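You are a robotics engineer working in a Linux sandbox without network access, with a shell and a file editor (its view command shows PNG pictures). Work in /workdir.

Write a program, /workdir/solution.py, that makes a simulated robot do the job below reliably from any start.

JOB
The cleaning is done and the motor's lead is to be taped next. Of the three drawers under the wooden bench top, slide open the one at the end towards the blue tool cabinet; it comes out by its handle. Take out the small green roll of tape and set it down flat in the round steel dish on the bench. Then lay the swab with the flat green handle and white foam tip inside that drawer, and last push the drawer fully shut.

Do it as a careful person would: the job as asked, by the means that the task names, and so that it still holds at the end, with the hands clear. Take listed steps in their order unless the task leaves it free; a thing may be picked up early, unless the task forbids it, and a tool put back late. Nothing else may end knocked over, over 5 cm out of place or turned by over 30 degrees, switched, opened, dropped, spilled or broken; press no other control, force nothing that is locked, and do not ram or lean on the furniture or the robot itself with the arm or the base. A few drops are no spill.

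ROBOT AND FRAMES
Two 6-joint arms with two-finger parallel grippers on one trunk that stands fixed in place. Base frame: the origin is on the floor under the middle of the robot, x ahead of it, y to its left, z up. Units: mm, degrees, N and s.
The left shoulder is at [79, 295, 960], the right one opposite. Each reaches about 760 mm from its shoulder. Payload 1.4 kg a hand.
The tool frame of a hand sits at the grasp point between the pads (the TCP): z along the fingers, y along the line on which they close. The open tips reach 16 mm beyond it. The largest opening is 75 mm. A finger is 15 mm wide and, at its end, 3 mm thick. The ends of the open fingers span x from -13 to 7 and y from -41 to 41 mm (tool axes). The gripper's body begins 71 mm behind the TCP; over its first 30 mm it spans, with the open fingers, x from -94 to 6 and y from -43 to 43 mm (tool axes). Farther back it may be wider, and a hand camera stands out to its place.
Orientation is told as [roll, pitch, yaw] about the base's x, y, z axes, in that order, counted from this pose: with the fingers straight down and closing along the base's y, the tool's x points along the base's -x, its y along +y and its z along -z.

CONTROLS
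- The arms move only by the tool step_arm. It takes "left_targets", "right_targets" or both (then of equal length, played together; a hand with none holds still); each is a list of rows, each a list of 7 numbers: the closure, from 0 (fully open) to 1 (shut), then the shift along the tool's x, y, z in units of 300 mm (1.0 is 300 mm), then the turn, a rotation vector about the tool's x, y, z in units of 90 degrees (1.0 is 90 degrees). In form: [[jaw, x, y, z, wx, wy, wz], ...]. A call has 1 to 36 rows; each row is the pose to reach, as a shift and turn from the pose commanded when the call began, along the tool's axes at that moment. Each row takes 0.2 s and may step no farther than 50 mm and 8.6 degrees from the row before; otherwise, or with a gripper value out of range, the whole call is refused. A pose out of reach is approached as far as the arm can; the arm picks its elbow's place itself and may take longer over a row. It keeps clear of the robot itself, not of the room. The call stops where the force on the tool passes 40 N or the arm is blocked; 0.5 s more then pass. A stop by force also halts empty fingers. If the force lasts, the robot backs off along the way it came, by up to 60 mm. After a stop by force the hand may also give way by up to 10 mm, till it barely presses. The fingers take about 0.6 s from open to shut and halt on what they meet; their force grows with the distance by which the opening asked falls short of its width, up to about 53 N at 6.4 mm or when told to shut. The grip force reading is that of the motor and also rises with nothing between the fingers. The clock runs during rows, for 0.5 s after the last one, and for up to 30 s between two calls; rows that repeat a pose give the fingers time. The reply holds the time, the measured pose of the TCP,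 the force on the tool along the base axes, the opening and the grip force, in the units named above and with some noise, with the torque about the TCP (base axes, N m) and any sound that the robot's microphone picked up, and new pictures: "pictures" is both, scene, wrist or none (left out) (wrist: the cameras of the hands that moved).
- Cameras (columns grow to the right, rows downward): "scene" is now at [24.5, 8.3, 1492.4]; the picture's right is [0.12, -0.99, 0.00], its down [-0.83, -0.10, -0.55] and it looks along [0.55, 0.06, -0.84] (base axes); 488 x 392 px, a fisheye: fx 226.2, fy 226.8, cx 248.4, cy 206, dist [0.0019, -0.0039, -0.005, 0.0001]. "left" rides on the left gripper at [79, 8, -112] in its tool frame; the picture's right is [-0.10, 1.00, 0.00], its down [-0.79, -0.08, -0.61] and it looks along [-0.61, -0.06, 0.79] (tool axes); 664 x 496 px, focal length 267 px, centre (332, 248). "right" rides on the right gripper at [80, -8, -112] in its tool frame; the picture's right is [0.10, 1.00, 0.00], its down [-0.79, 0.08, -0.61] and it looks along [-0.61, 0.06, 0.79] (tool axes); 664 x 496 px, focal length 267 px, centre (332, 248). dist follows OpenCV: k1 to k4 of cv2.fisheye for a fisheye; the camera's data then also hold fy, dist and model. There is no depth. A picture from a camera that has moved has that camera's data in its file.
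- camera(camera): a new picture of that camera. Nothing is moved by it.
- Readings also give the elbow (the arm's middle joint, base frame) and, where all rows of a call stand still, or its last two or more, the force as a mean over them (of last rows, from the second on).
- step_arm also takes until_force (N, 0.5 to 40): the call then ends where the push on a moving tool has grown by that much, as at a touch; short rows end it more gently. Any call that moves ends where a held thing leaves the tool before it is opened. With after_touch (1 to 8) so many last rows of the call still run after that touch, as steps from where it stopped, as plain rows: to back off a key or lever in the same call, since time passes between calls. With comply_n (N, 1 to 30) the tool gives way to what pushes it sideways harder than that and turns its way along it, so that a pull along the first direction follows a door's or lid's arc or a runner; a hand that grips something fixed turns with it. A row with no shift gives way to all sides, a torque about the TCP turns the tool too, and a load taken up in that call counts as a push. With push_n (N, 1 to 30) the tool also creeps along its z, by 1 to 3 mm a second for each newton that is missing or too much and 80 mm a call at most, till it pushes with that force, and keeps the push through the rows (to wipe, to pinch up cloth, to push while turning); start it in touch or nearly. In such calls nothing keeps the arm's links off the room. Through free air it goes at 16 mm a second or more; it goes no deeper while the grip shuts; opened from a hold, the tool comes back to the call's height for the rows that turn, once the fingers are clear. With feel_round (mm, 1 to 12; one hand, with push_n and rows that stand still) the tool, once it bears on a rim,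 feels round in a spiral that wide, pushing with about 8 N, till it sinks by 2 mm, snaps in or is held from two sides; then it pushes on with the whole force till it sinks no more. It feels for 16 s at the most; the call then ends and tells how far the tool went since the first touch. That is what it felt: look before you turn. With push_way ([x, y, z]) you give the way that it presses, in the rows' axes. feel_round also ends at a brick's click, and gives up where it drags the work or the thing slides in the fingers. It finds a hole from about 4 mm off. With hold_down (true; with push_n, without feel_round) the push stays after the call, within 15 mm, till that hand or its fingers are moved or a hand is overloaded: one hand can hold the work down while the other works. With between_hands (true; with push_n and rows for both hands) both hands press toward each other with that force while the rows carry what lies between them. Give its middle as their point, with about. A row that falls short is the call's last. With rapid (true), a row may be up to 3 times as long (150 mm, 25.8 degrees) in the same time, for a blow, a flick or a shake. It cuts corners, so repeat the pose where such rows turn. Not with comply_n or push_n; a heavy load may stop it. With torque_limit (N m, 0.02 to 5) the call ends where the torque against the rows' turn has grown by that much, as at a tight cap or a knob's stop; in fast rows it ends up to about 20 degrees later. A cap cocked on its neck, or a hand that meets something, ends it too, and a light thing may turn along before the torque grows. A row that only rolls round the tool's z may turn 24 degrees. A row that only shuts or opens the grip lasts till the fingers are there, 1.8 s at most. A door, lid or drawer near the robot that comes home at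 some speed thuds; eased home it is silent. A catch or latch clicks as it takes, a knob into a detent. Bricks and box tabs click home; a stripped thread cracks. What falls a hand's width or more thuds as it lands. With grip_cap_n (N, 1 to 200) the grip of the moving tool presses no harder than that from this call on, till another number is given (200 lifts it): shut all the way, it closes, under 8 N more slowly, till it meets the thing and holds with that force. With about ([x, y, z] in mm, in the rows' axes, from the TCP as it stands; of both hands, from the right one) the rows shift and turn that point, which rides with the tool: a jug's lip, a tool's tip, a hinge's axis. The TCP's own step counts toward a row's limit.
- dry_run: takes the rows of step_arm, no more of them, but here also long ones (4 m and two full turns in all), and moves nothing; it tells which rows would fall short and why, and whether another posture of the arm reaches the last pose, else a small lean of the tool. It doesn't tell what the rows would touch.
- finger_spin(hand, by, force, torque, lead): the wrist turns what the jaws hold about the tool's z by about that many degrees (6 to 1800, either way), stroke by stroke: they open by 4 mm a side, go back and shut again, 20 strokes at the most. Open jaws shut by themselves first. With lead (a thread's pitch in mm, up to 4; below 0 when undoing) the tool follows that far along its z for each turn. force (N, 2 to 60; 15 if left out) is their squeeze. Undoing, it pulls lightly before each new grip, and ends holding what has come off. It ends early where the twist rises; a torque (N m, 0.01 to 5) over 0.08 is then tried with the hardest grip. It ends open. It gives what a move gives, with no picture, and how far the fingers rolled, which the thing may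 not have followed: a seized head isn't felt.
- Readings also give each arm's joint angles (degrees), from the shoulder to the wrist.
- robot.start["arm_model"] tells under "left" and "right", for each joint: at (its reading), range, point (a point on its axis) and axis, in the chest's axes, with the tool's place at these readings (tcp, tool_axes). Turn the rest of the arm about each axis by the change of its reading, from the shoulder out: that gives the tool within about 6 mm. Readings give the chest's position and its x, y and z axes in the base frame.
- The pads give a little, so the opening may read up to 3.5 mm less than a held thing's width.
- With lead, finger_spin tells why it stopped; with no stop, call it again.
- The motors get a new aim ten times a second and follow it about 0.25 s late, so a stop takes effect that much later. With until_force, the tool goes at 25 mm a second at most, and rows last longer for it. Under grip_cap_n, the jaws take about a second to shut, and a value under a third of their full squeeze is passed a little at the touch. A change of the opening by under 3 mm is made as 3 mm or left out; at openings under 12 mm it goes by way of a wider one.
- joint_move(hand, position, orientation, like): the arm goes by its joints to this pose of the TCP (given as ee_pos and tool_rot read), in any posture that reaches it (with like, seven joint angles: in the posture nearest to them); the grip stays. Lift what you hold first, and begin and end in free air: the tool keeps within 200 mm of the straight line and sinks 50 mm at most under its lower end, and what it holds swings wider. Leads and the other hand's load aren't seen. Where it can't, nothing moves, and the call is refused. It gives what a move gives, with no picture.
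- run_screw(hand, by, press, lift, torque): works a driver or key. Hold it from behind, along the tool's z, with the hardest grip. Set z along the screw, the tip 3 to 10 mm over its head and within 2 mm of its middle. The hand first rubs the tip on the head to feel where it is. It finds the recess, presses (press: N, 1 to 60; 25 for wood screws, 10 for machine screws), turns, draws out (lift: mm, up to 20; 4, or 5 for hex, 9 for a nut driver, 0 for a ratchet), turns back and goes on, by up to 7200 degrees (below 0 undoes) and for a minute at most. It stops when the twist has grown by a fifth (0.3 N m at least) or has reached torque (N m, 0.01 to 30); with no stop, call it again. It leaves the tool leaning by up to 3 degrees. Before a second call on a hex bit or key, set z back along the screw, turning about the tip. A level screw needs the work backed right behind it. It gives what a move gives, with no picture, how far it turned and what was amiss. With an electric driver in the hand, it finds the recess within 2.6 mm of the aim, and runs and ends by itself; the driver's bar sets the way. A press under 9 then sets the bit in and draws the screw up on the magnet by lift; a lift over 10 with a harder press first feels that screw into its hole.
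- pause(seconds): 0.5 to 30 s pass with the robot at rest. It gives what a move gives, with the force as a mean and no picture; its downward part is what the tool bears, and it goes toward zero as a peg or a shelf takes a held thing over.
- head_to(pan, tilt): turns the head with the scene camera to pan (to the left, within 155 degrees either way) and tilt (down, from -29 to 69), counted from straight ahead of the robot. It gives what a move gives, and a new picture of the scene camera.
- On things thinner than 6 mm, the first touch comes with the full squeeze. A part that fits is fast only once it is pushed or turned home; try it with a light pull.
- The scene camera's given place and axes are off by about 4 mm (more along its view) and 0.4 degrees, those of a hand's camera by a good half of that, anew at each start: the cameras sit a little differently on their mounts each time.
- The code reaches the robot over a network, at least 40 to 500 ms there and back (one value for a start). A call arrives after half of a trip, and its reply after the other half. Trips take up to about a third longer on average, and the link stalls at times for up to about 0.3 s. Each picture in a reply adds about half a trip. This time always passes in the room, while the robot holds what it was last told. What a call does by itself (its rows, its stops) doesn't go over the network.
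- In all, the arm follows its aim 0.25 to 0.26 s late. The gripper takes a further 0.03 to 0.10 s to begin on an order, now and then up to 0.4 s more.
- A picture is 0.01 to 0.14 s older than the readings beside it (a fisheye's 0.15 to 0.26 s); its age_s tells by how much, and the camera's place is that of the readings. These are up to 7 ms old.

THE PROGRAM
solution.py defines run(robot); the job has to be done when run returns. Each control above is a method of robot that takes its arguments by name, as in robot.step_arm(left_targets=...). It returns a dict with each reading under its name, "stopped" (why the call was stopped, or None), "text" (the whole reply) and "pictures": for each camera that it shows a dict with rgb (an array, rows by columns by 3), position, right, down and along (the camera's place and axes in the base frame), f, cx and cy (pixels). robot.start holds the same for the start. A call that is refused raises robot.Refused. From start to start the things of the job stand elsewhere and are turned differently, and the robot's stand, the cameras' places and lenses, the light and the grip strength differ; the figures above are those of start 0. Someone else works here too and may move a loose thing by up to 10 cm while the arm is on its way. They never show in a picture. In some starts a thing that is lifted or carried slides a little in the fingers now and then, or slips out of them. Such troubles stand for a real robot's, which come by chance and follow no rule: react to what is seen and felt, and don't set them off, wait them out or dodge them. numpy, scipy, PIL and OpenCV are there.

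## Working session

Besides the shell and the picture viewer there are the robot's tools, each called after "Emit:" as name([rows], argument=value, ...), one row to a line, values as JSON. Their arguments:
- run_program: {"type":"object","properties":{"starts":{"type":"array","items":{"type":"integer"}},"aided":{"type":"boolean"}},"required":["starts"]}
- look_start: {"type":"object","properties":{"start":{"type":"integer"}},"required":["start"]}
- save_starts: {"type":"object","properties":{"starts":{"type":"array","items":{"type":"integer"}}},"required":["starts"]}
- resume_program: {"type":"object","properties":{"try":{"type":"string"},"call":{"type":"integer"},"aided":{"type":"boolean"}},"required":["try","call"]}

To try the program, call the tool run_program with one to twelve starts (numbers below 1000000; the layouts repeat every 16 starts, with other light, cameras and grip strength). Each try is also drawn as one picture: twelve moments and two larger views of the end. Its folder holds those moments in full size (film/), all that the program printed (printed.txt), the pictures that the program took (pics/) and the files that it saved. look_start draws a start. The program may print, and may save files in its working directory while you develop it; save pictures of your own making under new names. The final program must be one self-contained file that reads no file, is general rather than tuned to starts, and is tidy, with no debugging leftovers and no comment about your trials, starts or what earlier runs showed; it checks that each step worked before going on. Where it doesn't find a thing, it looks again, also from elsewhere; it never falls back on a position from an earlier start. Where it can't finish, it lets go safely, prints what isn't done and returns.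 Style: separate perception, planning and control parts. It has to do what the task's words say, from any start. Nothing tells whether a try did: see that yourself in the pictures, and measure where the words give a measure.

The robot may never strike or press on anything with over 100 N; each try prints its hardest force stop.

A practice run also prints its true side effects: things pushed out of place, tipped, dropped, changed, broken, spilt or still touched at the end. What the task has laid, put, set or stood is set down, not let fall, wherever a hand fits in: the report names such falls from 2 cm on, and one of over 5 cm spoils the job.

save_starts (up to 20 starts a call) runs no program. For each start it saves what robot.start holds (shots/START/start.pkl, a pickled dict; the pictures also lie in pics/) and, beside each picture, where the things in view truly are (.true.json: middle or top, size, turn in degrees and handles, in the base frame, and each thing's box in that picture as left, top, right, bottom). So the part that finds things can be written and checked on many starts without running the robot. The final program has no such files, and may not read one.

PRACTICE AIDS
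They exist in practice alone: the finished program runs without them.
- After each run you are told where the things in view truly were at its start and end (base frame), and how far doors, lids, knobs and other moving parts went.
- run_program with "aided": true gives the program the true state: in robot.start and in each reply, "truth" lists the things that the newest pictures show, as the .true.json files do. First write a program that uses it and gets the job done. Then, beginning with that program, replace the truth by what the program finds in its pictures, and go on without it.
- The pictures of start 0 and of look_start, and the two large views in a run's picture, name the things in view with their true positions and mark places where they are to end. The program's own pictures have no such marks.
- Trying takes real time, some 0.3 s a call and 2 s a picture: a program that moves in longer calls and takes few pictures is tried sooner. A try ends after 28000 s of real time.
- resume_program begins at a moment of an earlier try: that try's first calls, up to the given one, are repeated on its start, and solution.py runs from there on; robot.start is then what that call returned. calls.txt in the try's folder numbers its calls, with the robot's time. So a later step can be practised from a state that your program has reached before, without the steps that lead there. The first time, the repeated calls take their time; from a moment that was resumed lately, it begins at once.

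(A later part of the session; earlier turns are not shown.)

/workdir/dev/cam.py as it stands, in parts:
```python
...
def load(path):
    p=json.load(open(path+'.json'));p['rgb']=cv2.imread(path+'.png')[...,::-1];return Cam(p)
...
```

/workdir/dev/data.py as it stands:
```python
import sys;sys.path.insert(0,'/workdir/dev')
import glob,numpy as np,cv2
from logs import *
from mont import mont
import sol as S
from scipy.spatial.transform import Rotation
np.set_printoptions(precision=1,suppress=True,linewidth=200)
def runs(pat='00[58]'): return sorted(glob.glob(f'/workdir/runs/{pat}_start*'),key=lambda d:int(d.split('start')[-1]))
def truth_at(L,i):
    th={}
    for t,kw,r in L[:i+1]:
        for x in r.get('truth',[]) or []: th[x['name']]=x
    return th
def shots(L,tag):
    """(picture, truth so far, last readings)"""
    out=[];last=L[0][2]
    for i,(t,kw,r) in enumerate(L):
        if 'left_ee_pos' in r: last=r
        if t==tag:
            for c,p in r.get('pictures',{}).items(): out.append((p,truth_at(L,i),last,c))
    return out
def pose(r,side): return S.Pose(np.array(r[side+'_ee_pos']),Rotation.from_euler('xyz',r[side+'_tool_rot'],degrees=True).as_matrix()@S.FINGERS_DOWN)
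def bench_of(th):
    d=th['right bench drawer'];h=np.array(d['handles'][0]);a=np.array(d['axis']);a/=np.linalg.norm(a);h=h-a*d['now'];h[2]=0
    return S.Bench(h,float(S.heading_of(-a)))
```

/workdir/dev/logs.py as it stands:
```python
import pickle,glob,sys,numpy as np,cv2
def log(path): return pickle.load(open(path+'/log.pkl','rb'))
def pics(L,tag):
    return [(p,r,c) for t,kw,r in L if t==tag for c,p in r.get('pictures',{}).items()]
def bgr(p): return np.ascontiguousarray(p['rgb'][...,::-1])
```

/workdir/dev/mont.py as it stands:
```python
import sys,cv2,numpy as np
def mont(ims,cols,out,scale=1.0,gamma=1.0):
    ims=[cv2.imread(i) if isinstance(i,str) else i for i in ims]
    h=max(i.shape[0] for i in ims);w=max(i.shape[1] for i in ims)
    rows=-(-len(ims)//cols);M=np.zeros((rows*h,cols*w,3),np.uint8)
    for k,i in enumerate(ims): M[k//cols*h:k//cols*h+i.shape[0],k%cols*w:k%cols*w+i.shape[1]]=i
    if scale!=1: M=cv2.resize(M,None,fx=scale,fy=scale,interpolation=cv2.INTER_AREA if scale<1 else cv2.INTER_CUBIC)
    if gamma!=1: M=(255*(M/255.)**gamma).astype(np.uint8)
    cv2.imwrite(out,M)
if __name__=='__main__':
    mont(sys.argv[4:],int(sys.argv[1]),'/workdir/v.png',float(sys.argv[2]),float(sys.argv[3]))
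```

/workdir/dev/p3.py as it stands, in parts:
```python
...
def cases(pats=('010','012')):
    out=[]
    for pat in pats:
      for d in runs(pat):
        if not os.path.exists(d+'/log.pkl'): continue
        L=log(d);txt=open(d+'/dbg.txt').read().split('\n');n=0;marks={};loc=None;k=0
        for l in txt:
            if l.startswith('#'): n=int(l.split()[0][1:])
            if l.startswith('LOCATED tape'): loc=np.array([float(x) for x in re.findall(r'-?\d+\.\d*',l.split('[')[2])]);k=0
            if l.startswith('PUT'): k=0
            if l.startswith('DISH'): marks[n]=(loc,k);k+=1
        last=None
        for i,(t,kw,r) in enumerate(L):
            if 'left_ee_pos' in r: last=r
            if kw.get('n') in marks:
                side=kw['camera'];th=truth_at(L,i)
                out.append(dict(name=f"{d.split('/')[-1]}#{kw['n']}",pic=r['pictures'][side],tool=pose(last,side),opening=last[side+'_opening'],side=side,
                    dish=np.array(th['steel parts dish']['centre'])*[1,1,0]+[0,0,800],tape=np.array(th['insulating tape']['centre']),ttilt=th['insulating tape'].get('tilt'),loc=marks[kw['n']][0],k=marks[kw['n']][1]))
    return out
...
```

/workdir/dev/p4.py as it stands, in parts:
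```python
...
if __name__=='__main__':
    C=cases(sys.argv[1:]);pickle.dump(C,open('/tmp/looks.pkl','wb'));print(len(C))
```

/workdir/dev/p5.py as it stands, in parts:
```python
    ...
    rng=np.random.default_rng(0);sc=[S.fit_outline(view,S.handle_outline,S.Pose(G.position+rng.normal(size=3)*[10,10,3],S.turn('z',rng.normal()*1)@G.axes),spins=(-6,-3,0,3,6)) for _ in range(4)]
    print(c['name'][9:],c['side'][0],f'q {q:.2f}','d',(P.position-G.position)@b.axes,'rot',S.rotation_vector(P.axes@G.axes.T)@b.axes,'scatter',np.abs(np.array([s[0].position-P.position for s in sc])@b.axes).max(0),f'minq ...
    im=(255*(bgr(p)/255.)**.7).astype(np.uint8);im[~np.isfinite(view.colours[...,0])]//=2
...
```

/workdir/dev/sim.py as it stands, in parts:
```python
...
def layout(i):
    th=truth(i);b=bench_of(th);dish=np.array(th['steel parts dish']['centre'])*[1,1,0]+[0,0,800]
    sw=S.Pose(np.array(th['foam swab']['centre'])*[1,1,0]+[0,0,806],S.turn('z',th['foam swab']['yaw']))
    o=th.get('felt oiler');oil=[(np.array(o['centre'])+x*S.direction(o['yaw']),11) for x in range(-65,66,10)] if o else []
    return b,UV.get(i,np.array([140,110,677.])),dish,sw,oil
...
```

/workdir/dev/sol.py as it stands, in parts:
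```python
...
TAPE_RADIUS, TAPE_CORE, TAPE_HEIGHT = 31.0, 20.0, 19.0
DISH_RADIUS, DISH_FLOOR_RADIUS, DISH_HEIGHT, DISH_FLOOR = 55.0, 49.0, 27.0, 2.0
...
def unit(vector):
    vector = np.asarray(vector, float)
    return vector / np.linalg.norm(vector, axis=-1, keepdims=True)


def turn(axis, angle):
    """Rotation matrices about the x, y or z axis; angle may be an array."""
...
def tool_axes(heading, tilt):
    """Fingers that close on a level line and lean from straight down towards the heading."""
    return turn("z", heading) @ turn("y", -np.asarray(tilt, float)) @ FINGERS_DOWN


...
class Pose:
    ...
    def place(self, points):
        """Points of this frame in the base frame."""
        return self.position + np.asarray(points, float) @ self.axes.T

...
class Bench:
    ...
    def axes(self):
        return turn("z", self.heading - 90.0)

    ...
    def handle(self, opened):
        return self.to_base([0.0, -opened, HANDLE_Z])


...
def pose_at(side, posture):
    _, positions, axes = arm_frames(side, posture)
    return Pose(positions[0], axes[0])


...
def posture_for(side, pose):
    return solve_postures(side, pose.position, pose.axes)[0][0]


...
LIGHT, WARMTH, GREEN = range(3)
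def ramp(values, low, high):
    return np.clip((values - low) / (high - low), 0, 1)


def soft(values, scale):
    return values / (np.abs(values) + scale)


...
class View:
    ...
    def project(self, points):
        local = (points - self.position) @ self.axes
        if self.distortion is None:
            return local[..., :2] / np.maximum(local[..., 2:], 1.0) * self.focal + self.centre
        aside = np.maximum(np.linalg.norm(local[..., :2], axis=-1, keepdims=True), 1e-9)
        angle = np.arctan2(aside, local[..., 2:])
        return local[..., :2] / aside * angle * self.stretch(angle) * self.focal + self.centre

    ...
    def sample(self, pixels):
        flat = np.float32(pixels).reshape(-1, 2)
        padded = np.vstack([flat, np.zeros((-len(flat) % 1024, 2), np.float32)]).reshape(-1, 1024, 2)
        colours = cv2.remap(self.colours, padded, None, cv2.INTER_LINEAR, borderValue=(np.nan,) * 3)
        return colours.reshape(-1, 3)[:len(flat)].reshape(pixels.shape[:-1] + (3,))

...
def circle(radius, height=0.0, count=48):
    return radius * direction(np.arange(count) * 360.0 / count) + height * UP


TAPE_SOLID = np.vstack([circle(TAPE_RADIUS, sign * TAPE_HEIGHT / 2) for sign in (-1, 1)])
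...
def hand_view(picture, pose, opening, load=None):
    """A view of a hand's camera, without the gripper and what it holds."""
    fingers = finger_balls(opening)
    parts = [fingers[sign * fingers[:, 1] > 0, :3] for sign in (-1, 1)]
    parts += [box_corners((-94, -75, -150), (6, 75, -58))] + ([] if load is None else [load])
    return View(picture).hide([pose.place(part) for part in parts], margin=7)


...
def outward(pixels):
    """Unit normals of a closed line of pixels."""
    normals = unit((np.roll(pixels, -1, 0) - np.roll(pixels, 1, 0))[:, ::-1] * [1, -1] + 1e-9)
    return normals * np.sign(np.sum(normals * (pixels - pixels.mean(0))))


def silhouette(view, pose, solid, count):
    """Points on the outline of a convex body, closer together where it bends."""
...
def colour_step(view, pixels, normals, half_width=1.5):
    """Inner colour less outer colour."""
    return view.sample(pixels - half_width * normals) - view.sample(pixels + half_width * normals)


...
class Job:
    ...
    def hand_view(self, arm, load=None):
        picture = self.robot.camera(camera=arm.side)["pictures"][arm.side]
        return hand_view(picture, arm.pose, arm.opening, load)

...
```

View /workdir/v.png

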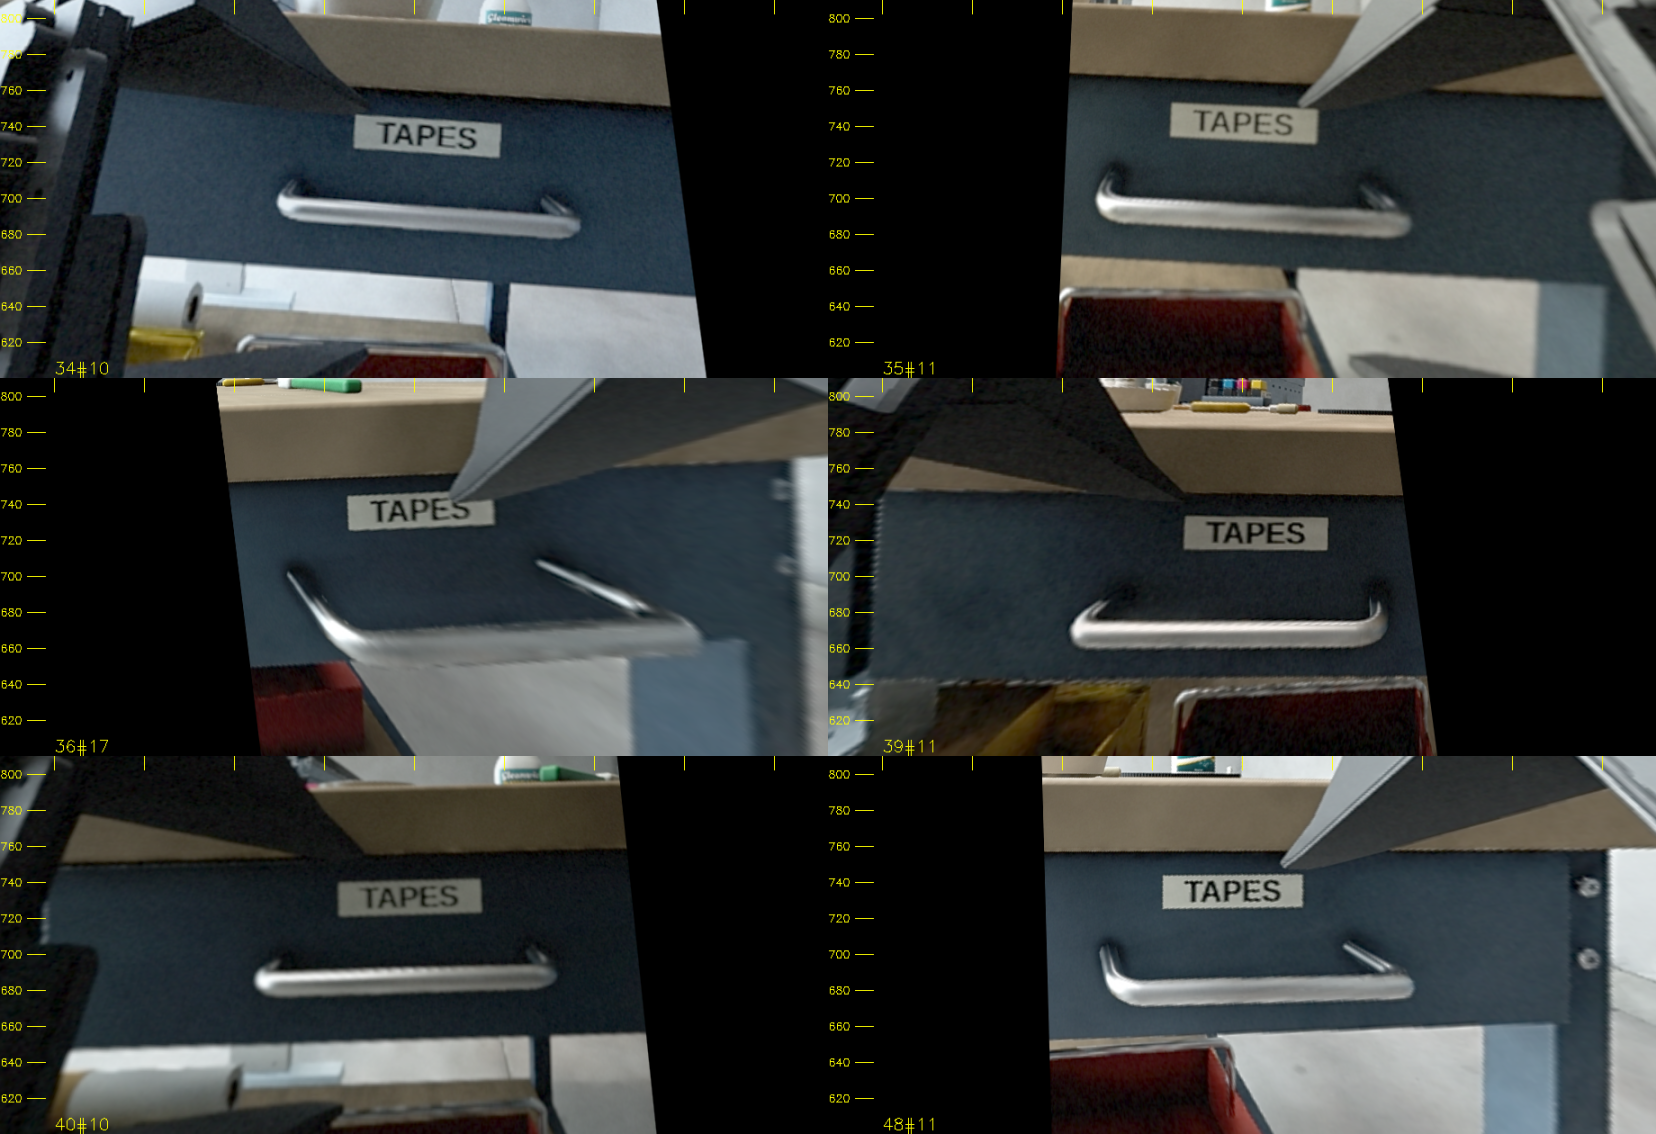

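```bash
cd /workdir && cp -r src /tmp/src_v12 && cat > dev/newfit.py <<'EOF'
from data import *
from sol import *
LABEL_HALF, LABEL_LOW, LABEL_HIGH, FRONT_LOW = 40.0, 21.0, 39.0, -50.0

def polygon(corners, spacing):
    corners=np.asarray(corners,float)
    return np.vstack([a+(b-a)*((np.arange(n)+0.5)/n)[:,None] for a,b in zip(corners,np.roll(corners,-1,0)) for n in [max(int(np.linalg.norm(b-a)/spacing),4)]])

def normals_of(view,pose,points,outwards):
    """image normals of straight edges whose in-space direction is known"""
    along,out=outwards
    p=view.project(pose.place(points));t=view.project(pose.place(points+along))-p;o=view.project(pose.place(points+out))-p
    n=unit(t[:,::-1]*[1,-1]+1e-9);return n*np.sign((n*o).sum(1,keepdims=True))

def make_handle(LH=40.0,LL=21.0,LT=39.0,FL=-50.0,V=38.0,R=5.0):
  def handle_outline(view,pose):
    def edge(a,b,out,n):
        a,b=np.array(a,float),np.array(b,float);pts=a+(b-a)*((np.arange(n)+.5)/n)[:,None]
        return pts,normals_of(view,pose,pts,(unit(b-a),np.array(out,float)))
    eye=(view.position-pose.position)@pose.axes;side=unit(np.cross([1,0,0],eye))
    E=[edge(s*R*side-[50,0,0],s*R*side+[50,0,0],s*side,14) for s in(-1,1)]
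    E+=[edge([-LH,V,z],[LH,V,z],[0,0,s],14) for z,s in((LL,-1),(LT,1))]
    E+=[edge([s*LH,V,LL],[s*LH,V,LT],[s,0,0],8) for s in(-1,1)]
    E+=[edge([-110,V,FL],[110,V,FL],[0,0,1],20)]
    points,normals=(np.vstack(x) for x in zip(*E))
    def likeness(pixels):
        step=colour_step(view,pixels,normals,1.5)
        return 0.7*soft(step[...,LIGHT],0.3)+0.5*soft(step[...,WARMTH],0.15)
    return points,normals,likeness
  return handle_outline
handle_outline=make_handle()

def tape_outline(view, pose):
    rings = [circle(TAPE_RADIUS, TAPE_HEIGHT / 2), circle(TAPE_CORE, TAPE_HEIGHT / 2, 24)]
    wall, wall_normals = silhouette(view, pose, TAPE_SOLID, 48)
    low = wall[:, 2] < TAPE_HEIGHT / 2 - 1
    normals = np.vstack([sign * outward(view.project(pose.place(ring))) for ring, sign in zip(rings, (1, -1))]+[wall_normals[low]])
    def likeness(pixels):
        inner, outer = (view.sample(pixels + side * normals) for side in (-1.5, 1.5))
        darker_wall = (inner - outer)[..., LIGHT] * ramp(outer[..., GREEN], 0.05, 0.2)
        step = np.maximum((inner - outer)[..., GREEN], 0.5 * darker_wall)
        return soft(step, 0.12) * ramp(inner[..., GREEN], 0.05, 0.15)
    return np.vstack(rings+[wall[low]]), normals, likeness

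def dish_outline(view, pose):
    rim = circle(DISH_RADIUS, DISH_HEIGHT, 72)
    normals = outward(view.project(pose.place(rim)))
    around = view.sample(view.project(pose.place(circle(1.6 * DISH_RADIUS))))[:, WARMTH]
    wood = np.median(around[np.isfinite(around)]) if np.isfinite(around).any() else np.nan
    def likeness(pixels):
        inner, outer = (view.sample(pixels + side * normals) for side in (-1.5, 1.5))
        step = inner - outer
        return (0.75 * soft(-step[..., WARMTH], 0.1) + 0.35 * soft(np.abs(step[..., LIGHT]), 0.2))*ramp(wood-inner[...,WARMTH],0.03,0.15)
    return rim, normals, likeness

def rough(view,outline,pose_of,size,reach,count=60,keep=4):
    guess=pose_of(np.zeros(size));middle=view.project(guess.position)
    pixel=((guess.position-view.position)@view.axes[:,2])/view.focal[0]
    steps=np.arange(-int(reach/pixel/3),int(reach/pixel/3)+1)*3.0
    shifts=np.stack(np.meshgrid(steps,steps),-1).reshape(-1,2);shifts=shifts[np.linalg.norm(shifts,axis=1)*pixel<=reach]
    out=[]
    for values in np.random.default_rng(0).normal(size=(count,size))*np.linspace(0,1,count)[:,None]**0.25:
        pose=pose_of(values);points,_,likeness=outline(view,pose)
        moves=shifts+middle-view.project(pose.position)
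        score=np.nan_to_num(likeness(view.project(pose.place(points))+moves[:,None])).mean(1)-0.04*(shifts**2).sum(1)*(pixel/reach)**2
        out.append((score.max(),values,moves[score.argmax()]))
    return [o[1:] for o in sorted(out,key=lambda o:-o[0])[:keep]]

def refine(view,outline,pose_of,values,move):
    for span in (8.0,6.0,4.0,2.5):
        pose=pose_of(values);points,normals,likeness=outline(view,pose)
        pixels=view.project(pose.place(points))+move;move=0.0
        offsets=np.arange(-span,span+0.1,0.25)
        scores=likeness(pixels+offsets[:,None,None]*normals)
        seen=np.isfinite(scores).all(0)
        scores=np.nan_to_num(scores)-0.03*(offsets[:,None]/span)**2
        found=pixels+offsets[scores.argmax(0),None]*normals
        good=seen&(scores.max(0)>0.3)
        if good.sum()<10: return -1.0,0.0,values
        def misses(v): return ((view.project(pose_of(v).place(points))-found)*normals).sum(1)
        if span==8.0:
            values=optimize.least_squares(lambda v:np.append(0.2*(view.project(pose_of(v).place(points))-pixels).ravel(),v),values,max_nfev=6).x
        values=optimize.least_squares(lambda v:np.append(0.4*span*np.arctan(misses(v)[good]/(0.5*span)),v),values,max_nfev=12).x
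    fitting=good&(np.abs(misses(values))<1.5)
    count=max(seen.sum(),0.4*len(seen))
    return (scores.max(0)*fitting).sum()/count-0.004*values@values,fitting.sum()/count,values

def fit(view,outline,pose_of,size,reach):
    return max((refine(view,outline,pose_of,*s) for s in rough(view,outline,pose_of,size,reach)),key=lambda f:f[0])

def lying(view,side,tool,outline,guess,place=10.0,spin=0.0,wrist=3.5,reach=45.0):
    q=posture_for(side,tool)
    def parts(v):
        return np.append(np.zeros(3),wrist*v[:3]),Pose(guess.position+v[3:6]*[place,place,3.5],turn('z',spin*v[6])@guess.axes)
    def pose_of(v):
        e,P=parts(v);T=pose_at(side,q+e);R=tool.axes@T.axes.T
        return Pose(tool.position+R@(P.position-T.position),R@P.axes)
    m,a,v=fit(view,outline,pose_of,7,reach)
    return m,a,*parts(v),pose_of(v)
EOF
cat > dev/p6.py <<'EOF'
from newfit import *
import pickle,time
kinds=sys.argv[1].split(',')
C=[c for c in pickle.load(open('/tmp/looks.pkl','rb')) if c['kind'] in kinds];ims=[]
rng=np.random.default_rng(1)
for c in C[int(sys.argv[2]) if len(sys.argv)>2 else 0:int(sys.argv[3]) if len(sys.argv)>3 else None]:
    T=c['tool'];p=c['pic'];th=c['th'];b=bench_of(th);k=c['kind'];load=None;spin=0.0
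    if k=='handle': G=Pose(b.handle(th['right bench drawer']['now']),b.axes);o=handle_outline;spin=1.0
    if k=='tape': G=Pose(np.array(th['insulating tape']['centre']),np.eye(3));o=tape_outline
    if k=='dish': G=Pose(np.array(th['steel parts dish']['centre'])*[1,1,0]+[0,0,800],np.eye(3));o=dish_outline;load=np.array([-2,0,9])+TAPE_SOLID@tool_axes(0,35)
    if k=='swab': R=turn('z',th['foam swab']['yaw']);G=Pose(np.array(th['foam swab']['centre'])*[1,1,0]+[0,0,806],R);o=swab_outline;spin=4.0
    view=hand_view(p,T,c['opening'],load);t0=time.time()
    m,a,e,P,A=lying(view,c['side'],T,o,G,place=5.0,spin=spin);t1=time.time()
    sc=[lying(view,c['side'],T,o,Pose(G.position+rng.normal(size=3)*[8,8,0],turn('z',rng.normal()*spin)@G.axes),spin=spin) for _ in range(2)]
    q=posture_for(c['side'],T);B=turn('z',q[0])
    print(c['name'][9:],c['side'][0],f'tilt{q[1:4].sum():.0f}',q[4:].round(),f'm {m:.2f} q {a:.2f}','e',e[3:],'d',(P.position-G.position)@B,'scatter',np.abs(np.array([s[4].position-A.position for s in sc])@B).max(0),f'minq {min(s[1] for s in sc):.2f} {t1-t0:.1f}s',flush=True)
    im=(255*(bgr(p)/255.)**.7).astype(np.uint8);im[~np.isfinite(view.colours[...,0])]//=2
    px=view.project(A.place(o(view,A)[0]));cc=px.mean(0)
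    for x in px: cv2.circle(im,tuple(np.int32(x+.5)),1,(0,0,255),-1)
    im=cv2.warpAffine(im,np.float32([[1,0,-cc[0]+125],[0,1,-cc[1]+125]]),(250,250));cv2.putText(im,c['name'][9:],(5,15),0,0.5,(0,255,255));ims.append(im)
mont(ims,6 if len(ims)<25 else 8,f'/workdir/v_{kinds[0]}.png',1.0)
EOF
cd dev; (OMP_NUM_THREADS=1 python3 p6.py handle > /tmp/h.txt &  OMP_NUM_THREADS=1 python3 p6.py dish > /tmp/d.txt; wait); cat /tmp/h.txt /tmp/d.txt
```

```text
33#10 l tilt134 [-61. -50.] m 0.75 q 0.90 e [ 4.1  4.1 -4.4] d [-8.2 16.8 -4.3] scatter [0.5 0.8 0.2] minq 0.91 2.8s
34#10 l tilt134 [-64. -60.] m 0.92 q 0.99 e [ 2.4  2.1 -3.8] d [-2.2  1.3 -9.4] scatter [0.6 0.2 0.1] minq 0.99 1.9s
34#115 l tilt133 [-64. -60.] m 0.91 q 1.00 e [ 2.5  2.3 -3.9] d [ -2.    0.5 -10.4] scatter [0.5 0.3 0.1] minq 0.99 2.3s
35#11 r tilt127 [36. 71.] m 0.65 q 0.78 e [ 3.1 -2.2 -3.1] d [-9.1 -7.3 -8.1] scatter [0.5 0.2 0. ] minq 0.81 1.9s
35#139 r tilt127 [36. 71.] m 0.69 q 0.83 e [ 3.3 -2.2 -3.1] d [-9.7 -7.2 -9.2] scatter [0.4 0.2 0.1] minq 0.82 2.3s
36#11 r tilt121 [14. 82.] m 0.68 q 0.84 e [ 6.7 -4.3 -4.9] d [-18.7  -5.8  -7.9] scatter [3.9 0.1 1.1] minq 0.99 1.8s
36#17 l tilt145 [36. 31.] m 0.59 q 0.72 e [0.6 0.7 1.1] d [-3.6 -1.5  4.8] scatter [0.3 0.3 0.3] minq 0.70 1.6s
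36#23 r tilt132 [ 18. -97.] m 0.50 q 0.71 e [ 3.4 -3.6 -4.8] d [-15.6   0.6  10.6] scatter [0.  0.1 0.1] minq 0.70 1.7s
36#146 r tilt132 [ 18. -97.] m 0.48 q 0.75 e [ 4.6 -4.4 -5.4] d [-16.9   0.8   4.2] scatter [1.  1.5 0.6] minq 0.72 2.0s
37#10 l tilt142 [-73. -48.] m 0.75 q 0.90 e [ 2.3  7.4 -4.9] d [-6.3 14.3 -4.6] scatter [1.4 0.8 0.2] minq 0.93 2.7s
37#101 l tilt141 [-73. -48.] m 0.80 q 0.94 e [ 2.4  7.3 -4.9] d [-6.8 14.4 -3.8] scatter [0.5 0.9 0.1] minq 0.94 2.1s
39#11 r tilt121 [ 15. -99.] m 0.82 q 0.95 e [-0.4  0.2 -0.3] d [ 2.7 -7.3 -8. ] scatter [0.4 0.  0.2] minq 0.93 1.8s
39#204 r tilt121 [ 15. -99.] m 0.81 q 0.92 e [-0.3  0.2 -0.5] d [ 2.7 -7.2 -7.7] scatter [0.4 0.2 0.2] minq 0.95 1.8s
40#10 l tilt124 [-45. -74.] m 0.59 q 0.68 e [ 1.  -0.1  1.6] d [-2.1  0.8 -6.3] scatter [0.2 0.5 0.1] minq 0.68 1.6s
40#142 l tilt124 [-44. -74.] m 0.59 q 0.67 e [ 1.1 -0.2  1.6] d [-2.5  1.5 -6.6] scatter [0.5 0.3 0.1] minq 0.67 1.9s
48#11 r tilt126 [13. 81.] m 0.93 q 1.00 e [ 1.2 -2.1  0.9] d [-2.5 -4.5 -6.6] scatter [0.5 0.2 0.3] minq 1.00 2.0s
48#142 r tilt126 [12. 81.] m 0.90 q 0.99 e [ 1.2 -1.8  1. ] d [-2.4 -4.1 -6.5] scatter [0.4 0.  0.2] minq 0.99 1.8s
32#64 l tilt138 [-3.  4.] m 0.80 q 0.96 e [-0.1  0.3 -2.8] d [ 2.3 -3.1 -2. ] scatter [0.2 0.  0.1] minq 0.93 2.8s
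32#67 l tilt140 [-1.  4.] m 0.81 q 0.98 e [-0.1  1.  -5.1] d [ 2.6 -7.7 -1.2] scatter [0.1 0.  0.1] minq 1.00 2.5s
38#41 l tilt173 [-0.  6.] m 0.78 q 1.00 e [ 0.5 -0.8 -1. ] d [3.4 8.5 2.4] scatter [0.3 0.6 0.9] minq 1.00 1.0s
38#44 l tilt176 [-3.  9.] m 0.75 q 1.00 e [ 1.1 -0.3 -2.4] d [-0.3  6.9  0.4] scatter [0.7 0.4 0.3] minq 0.98 1.8s
38#46 l tilt174 [-1.  8.] m 0.74 q 1.00 e [ 0.7 -0.1 -2. ] d [1.6 8.5 0.7] scatter [0.5 0.2 0.2] minq 0.98 1.7s
33#44 l tilt129 [ 5. -4.] m 0.66 q 0.94 e [ 7.4  1.7 -3.4] d [-20.9  -5.5   9.9] scatter [0.4 0.2 0.3] minq 0.92 1.9s
33#49 l tilt123 [ 8. -2.] m 0.65 q 0.93 e [ 7.2  1.4 -3.3] d [-15.5  -9.1   4.5] scatter [0.1 0.2 0.2] minq 0.92 2.8s
33#80 l tilt129 [ 4. -4.] m 0.70 q 0.98 e [ 7.1  2.1 -3.8] d [-20.5  -5.5   8.7] scatter [0.2 0.2 0.3] minq 0.96 1.4s
33#84 l tilt123 [ 8. -2.] m 0.56 q 0.91 e [ 7.2  2.3 -4.3] d [-16.3 -11.3   5.8] scatter [20.7 10.7  1.9] minq 0.67 3.1s
33#115 l tilt129 [ 5. -4.] m 0.69 q 0.98 e [ 7.3  2.1 -4. ] d [-21.7  -5.6   8.9] scatter [0.4 0.2 0.3] minq 0.93 1.4s
33#117 l tilt122 [ 7. -2.] m 0.61 q 0.93 e [ 6.8  2.8 -4.1] d [-17.7 -11.1   6.2] scatter [0.8 0.4 0.1] minq 0.91 3.3s
33#167 l tilt127 [ 4. -4.] m 0.11 q 0.15 e [-1.9  3.4  2.3] d [-0.3 -1.3 -0.1] scatter [40.5  8.4 38.1] minq 0.15 2.2s
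33#195 l tilt129 [ 4. -4.] m 0.49 q 0.80 e [ 8.9  2.8 -4.7] d [-21.2  -5.8  14. ] scatter [ 3.2  0.3 19.7] minq 0.37 1.6s
33#198 l tilt119 [ 6. -4.] m -1.00 q 0.00 e [ 5.1 -0.8  2.4] d [-7.9 -3.7 12.7] scatter [6.7 1.6 1. ] minq 0.00 4.5s
33#201 l tilt114 [ 7. -2.] m 0.56 q 0.88 e [ 7.   2.4 -2.9] d [-22.4  -8.4   6.5] scatter [1.  0.3 0.1] minq 0.90 3.3s
33#204 l tilt130 [ 5. -4.] m 0.70 q 0.98 e [ 6.7  1.5 -3.2] d [-18.3  -7.6   8.3] scatter [0.4 0.  0.1] minq 0.92 1.7s
33#206 l tilt124 [ 6. -4.] m 0.66 q 0.92 e [ 7.   1.6 -3.3] d [-18.7  -7.5   4.5] scatter [0.1 0.1 0.1] minq 0.90 1.9s
34#39 l tilt128 [-2.  1.] m 0.76 q 0.93 e [ 1.2  0.4 -4. ] d [-0.9 -2.3 -1.2] scatter [0.5 0.1 0.2] minq 0.93 1.7s
34#41 l tilt128 [2. 2.] m 0.72 q 0.91 e [ 1.3  0.3 -4.2] d [ 0.1 -3.1 -1.5] scatter [0.1 0.  0. ] minq 0.87 2.2s
35#42 l tilt143 [ 4. -5.] m 0.78 q 1.00 e [ 3.1 -1.5  1.9] d [-14.8   0.6   7. ] scatter [0.4 0.1 0.1] minq 1.00 1.7s
35#47 l tilt142 [ 3. -5.] m 0.78 q 1.00 e [ 3.4 -0.5  0.1] d [-16.5  -0.8   5. ] scatter [0.3 0.  0.1] minq 0.98 1.9s
36#60 l tilt123 [-0.  0.] m 0.80 q 0.99 e [ 1.7 -0.6  2.3] d [-5.1  1.5 -0.8] scatter [0.1 0.1 0. ] minq 0.99 1.7s
36#65 l tilt121 [-1. -1.] m 0.77 q 1.00 e [1.4 0.1 1.3] d [-2.4  0.8  0.5] scatter [1.7 0.  0.9] minq 0.81 2.6s
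37#41 r tilt143 [ 1. -1.] m 0.81 q 0.99 e [-0.4  0.9 -2.9] d [-0.9 -3.9  0.8] scatter [0.3 0.  0.3] minq 0.99 1.3s
37#43 r tilt144 [ 2. -0.] m 0.82 q 1.00 e [ 0.4  0.7 -2.6] d [-4.2 -4.9 -0.7] scatter [0.1 0.1 0.1] minq 1.00 1.9s
39#76 l tilt139 [ 7. -9.] m 0.79 q 0.94 e [ 0.  -0.8  3.2] d [-2.4  2.9 -0. ] scatter [0.4 0.1 0.2] minq 0.92 1.4s
39#78 l tilt140 [ 6. -9.] m 0.80 q 0.98 e [-0.  -0.8  2.5] d [-1.4  2.9 -1. ] scatter [0.1 0.  0.1] minq 0.98 1.8s
39#80 l tilt141 [ 6. -9.] m 0.81 q 0.98 e [ 0.1 -0.1  1.8] d [-2.   1.6 -0.7] scatter [0.1 0.  0.1] minq 0.98 1.9s
39#109 l tilt140 [  8. -10.] m 0.74 q 0.90 e [-0.1 -0.6  3.1] d [-2.1  2.8  1.2] scatter [0.3 0.1 0.2] minq 0.87 1.5s
39#111 l tilt140 [ 6. -9.] m 0.79 q 0.96 e [-0.  -0.6  2.8] d [-2.   3.3 -0.6] scatter [0.1 0.  0.1] minq 0.89 2.0s
39#140 l tilt139 [ 8. -9.] m 0.76 q 0.92 e [ 0.2 -0.2  2.7] d [-3.2  1.4 -0.6] scatter [0.1 0.  0. ] minq 0.93 1.6s
39#142 l tilt140 [  6. -10.] m 0.81 q 0.98 e [ 0.1 -0.6  2.7] d [-2.4  2.8 -0.7] scatter [0.1 0.  0. ] minq 0.96 1.5s
40#82 r tilt118 [ 7. -4.] m 0.77 q 0.96 e [ 3.9  0.2 -5.1] d [-8.4 -3.1  2.2] scatter [0.3 0.1 0.2] minq 0.97 1.7s
40#84 r tilt117 [12. -2.] m 0.70 q 0.92 e [ 4.3  0.5 -5.5] d [-9.5 -5.9  2.1] scatter [0.1 0.  0.1] minq 0.97 2.1s
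48#48 l tilt138 [-3.  4.] m 0.78 q 0.97 e [-0.1  0.3 -3.5] d [-6.6 -3.2  0.9] scatter [0.1 0.1 0.1] minq 1.00 1.8s
48#50 l tilt140 [-1.  5.] m 0.78 q 0.96 e [ 0.1  0.8 -4.5] d [-6.1 -6.5  1.1] scatter [0.2 0.1 0. ] minq 0.96 2.6s
48#78 l tilt140 [-3.  4.] m 0.81 q 1.00 e [-0.1  0.9 -4.4] d [-6.7 -4.   1.6] scatter [0.1 0.1 0. ] minq 0.98 1.9s
48#80 l tilt140 [-1.  5.] m 0.79 q 0.96 e [ 0.1  0.8 -4.7] d [-7.3 -5.6  0.7] scatter [0.4 0.  0. ] minq 0.98 1.8s
```

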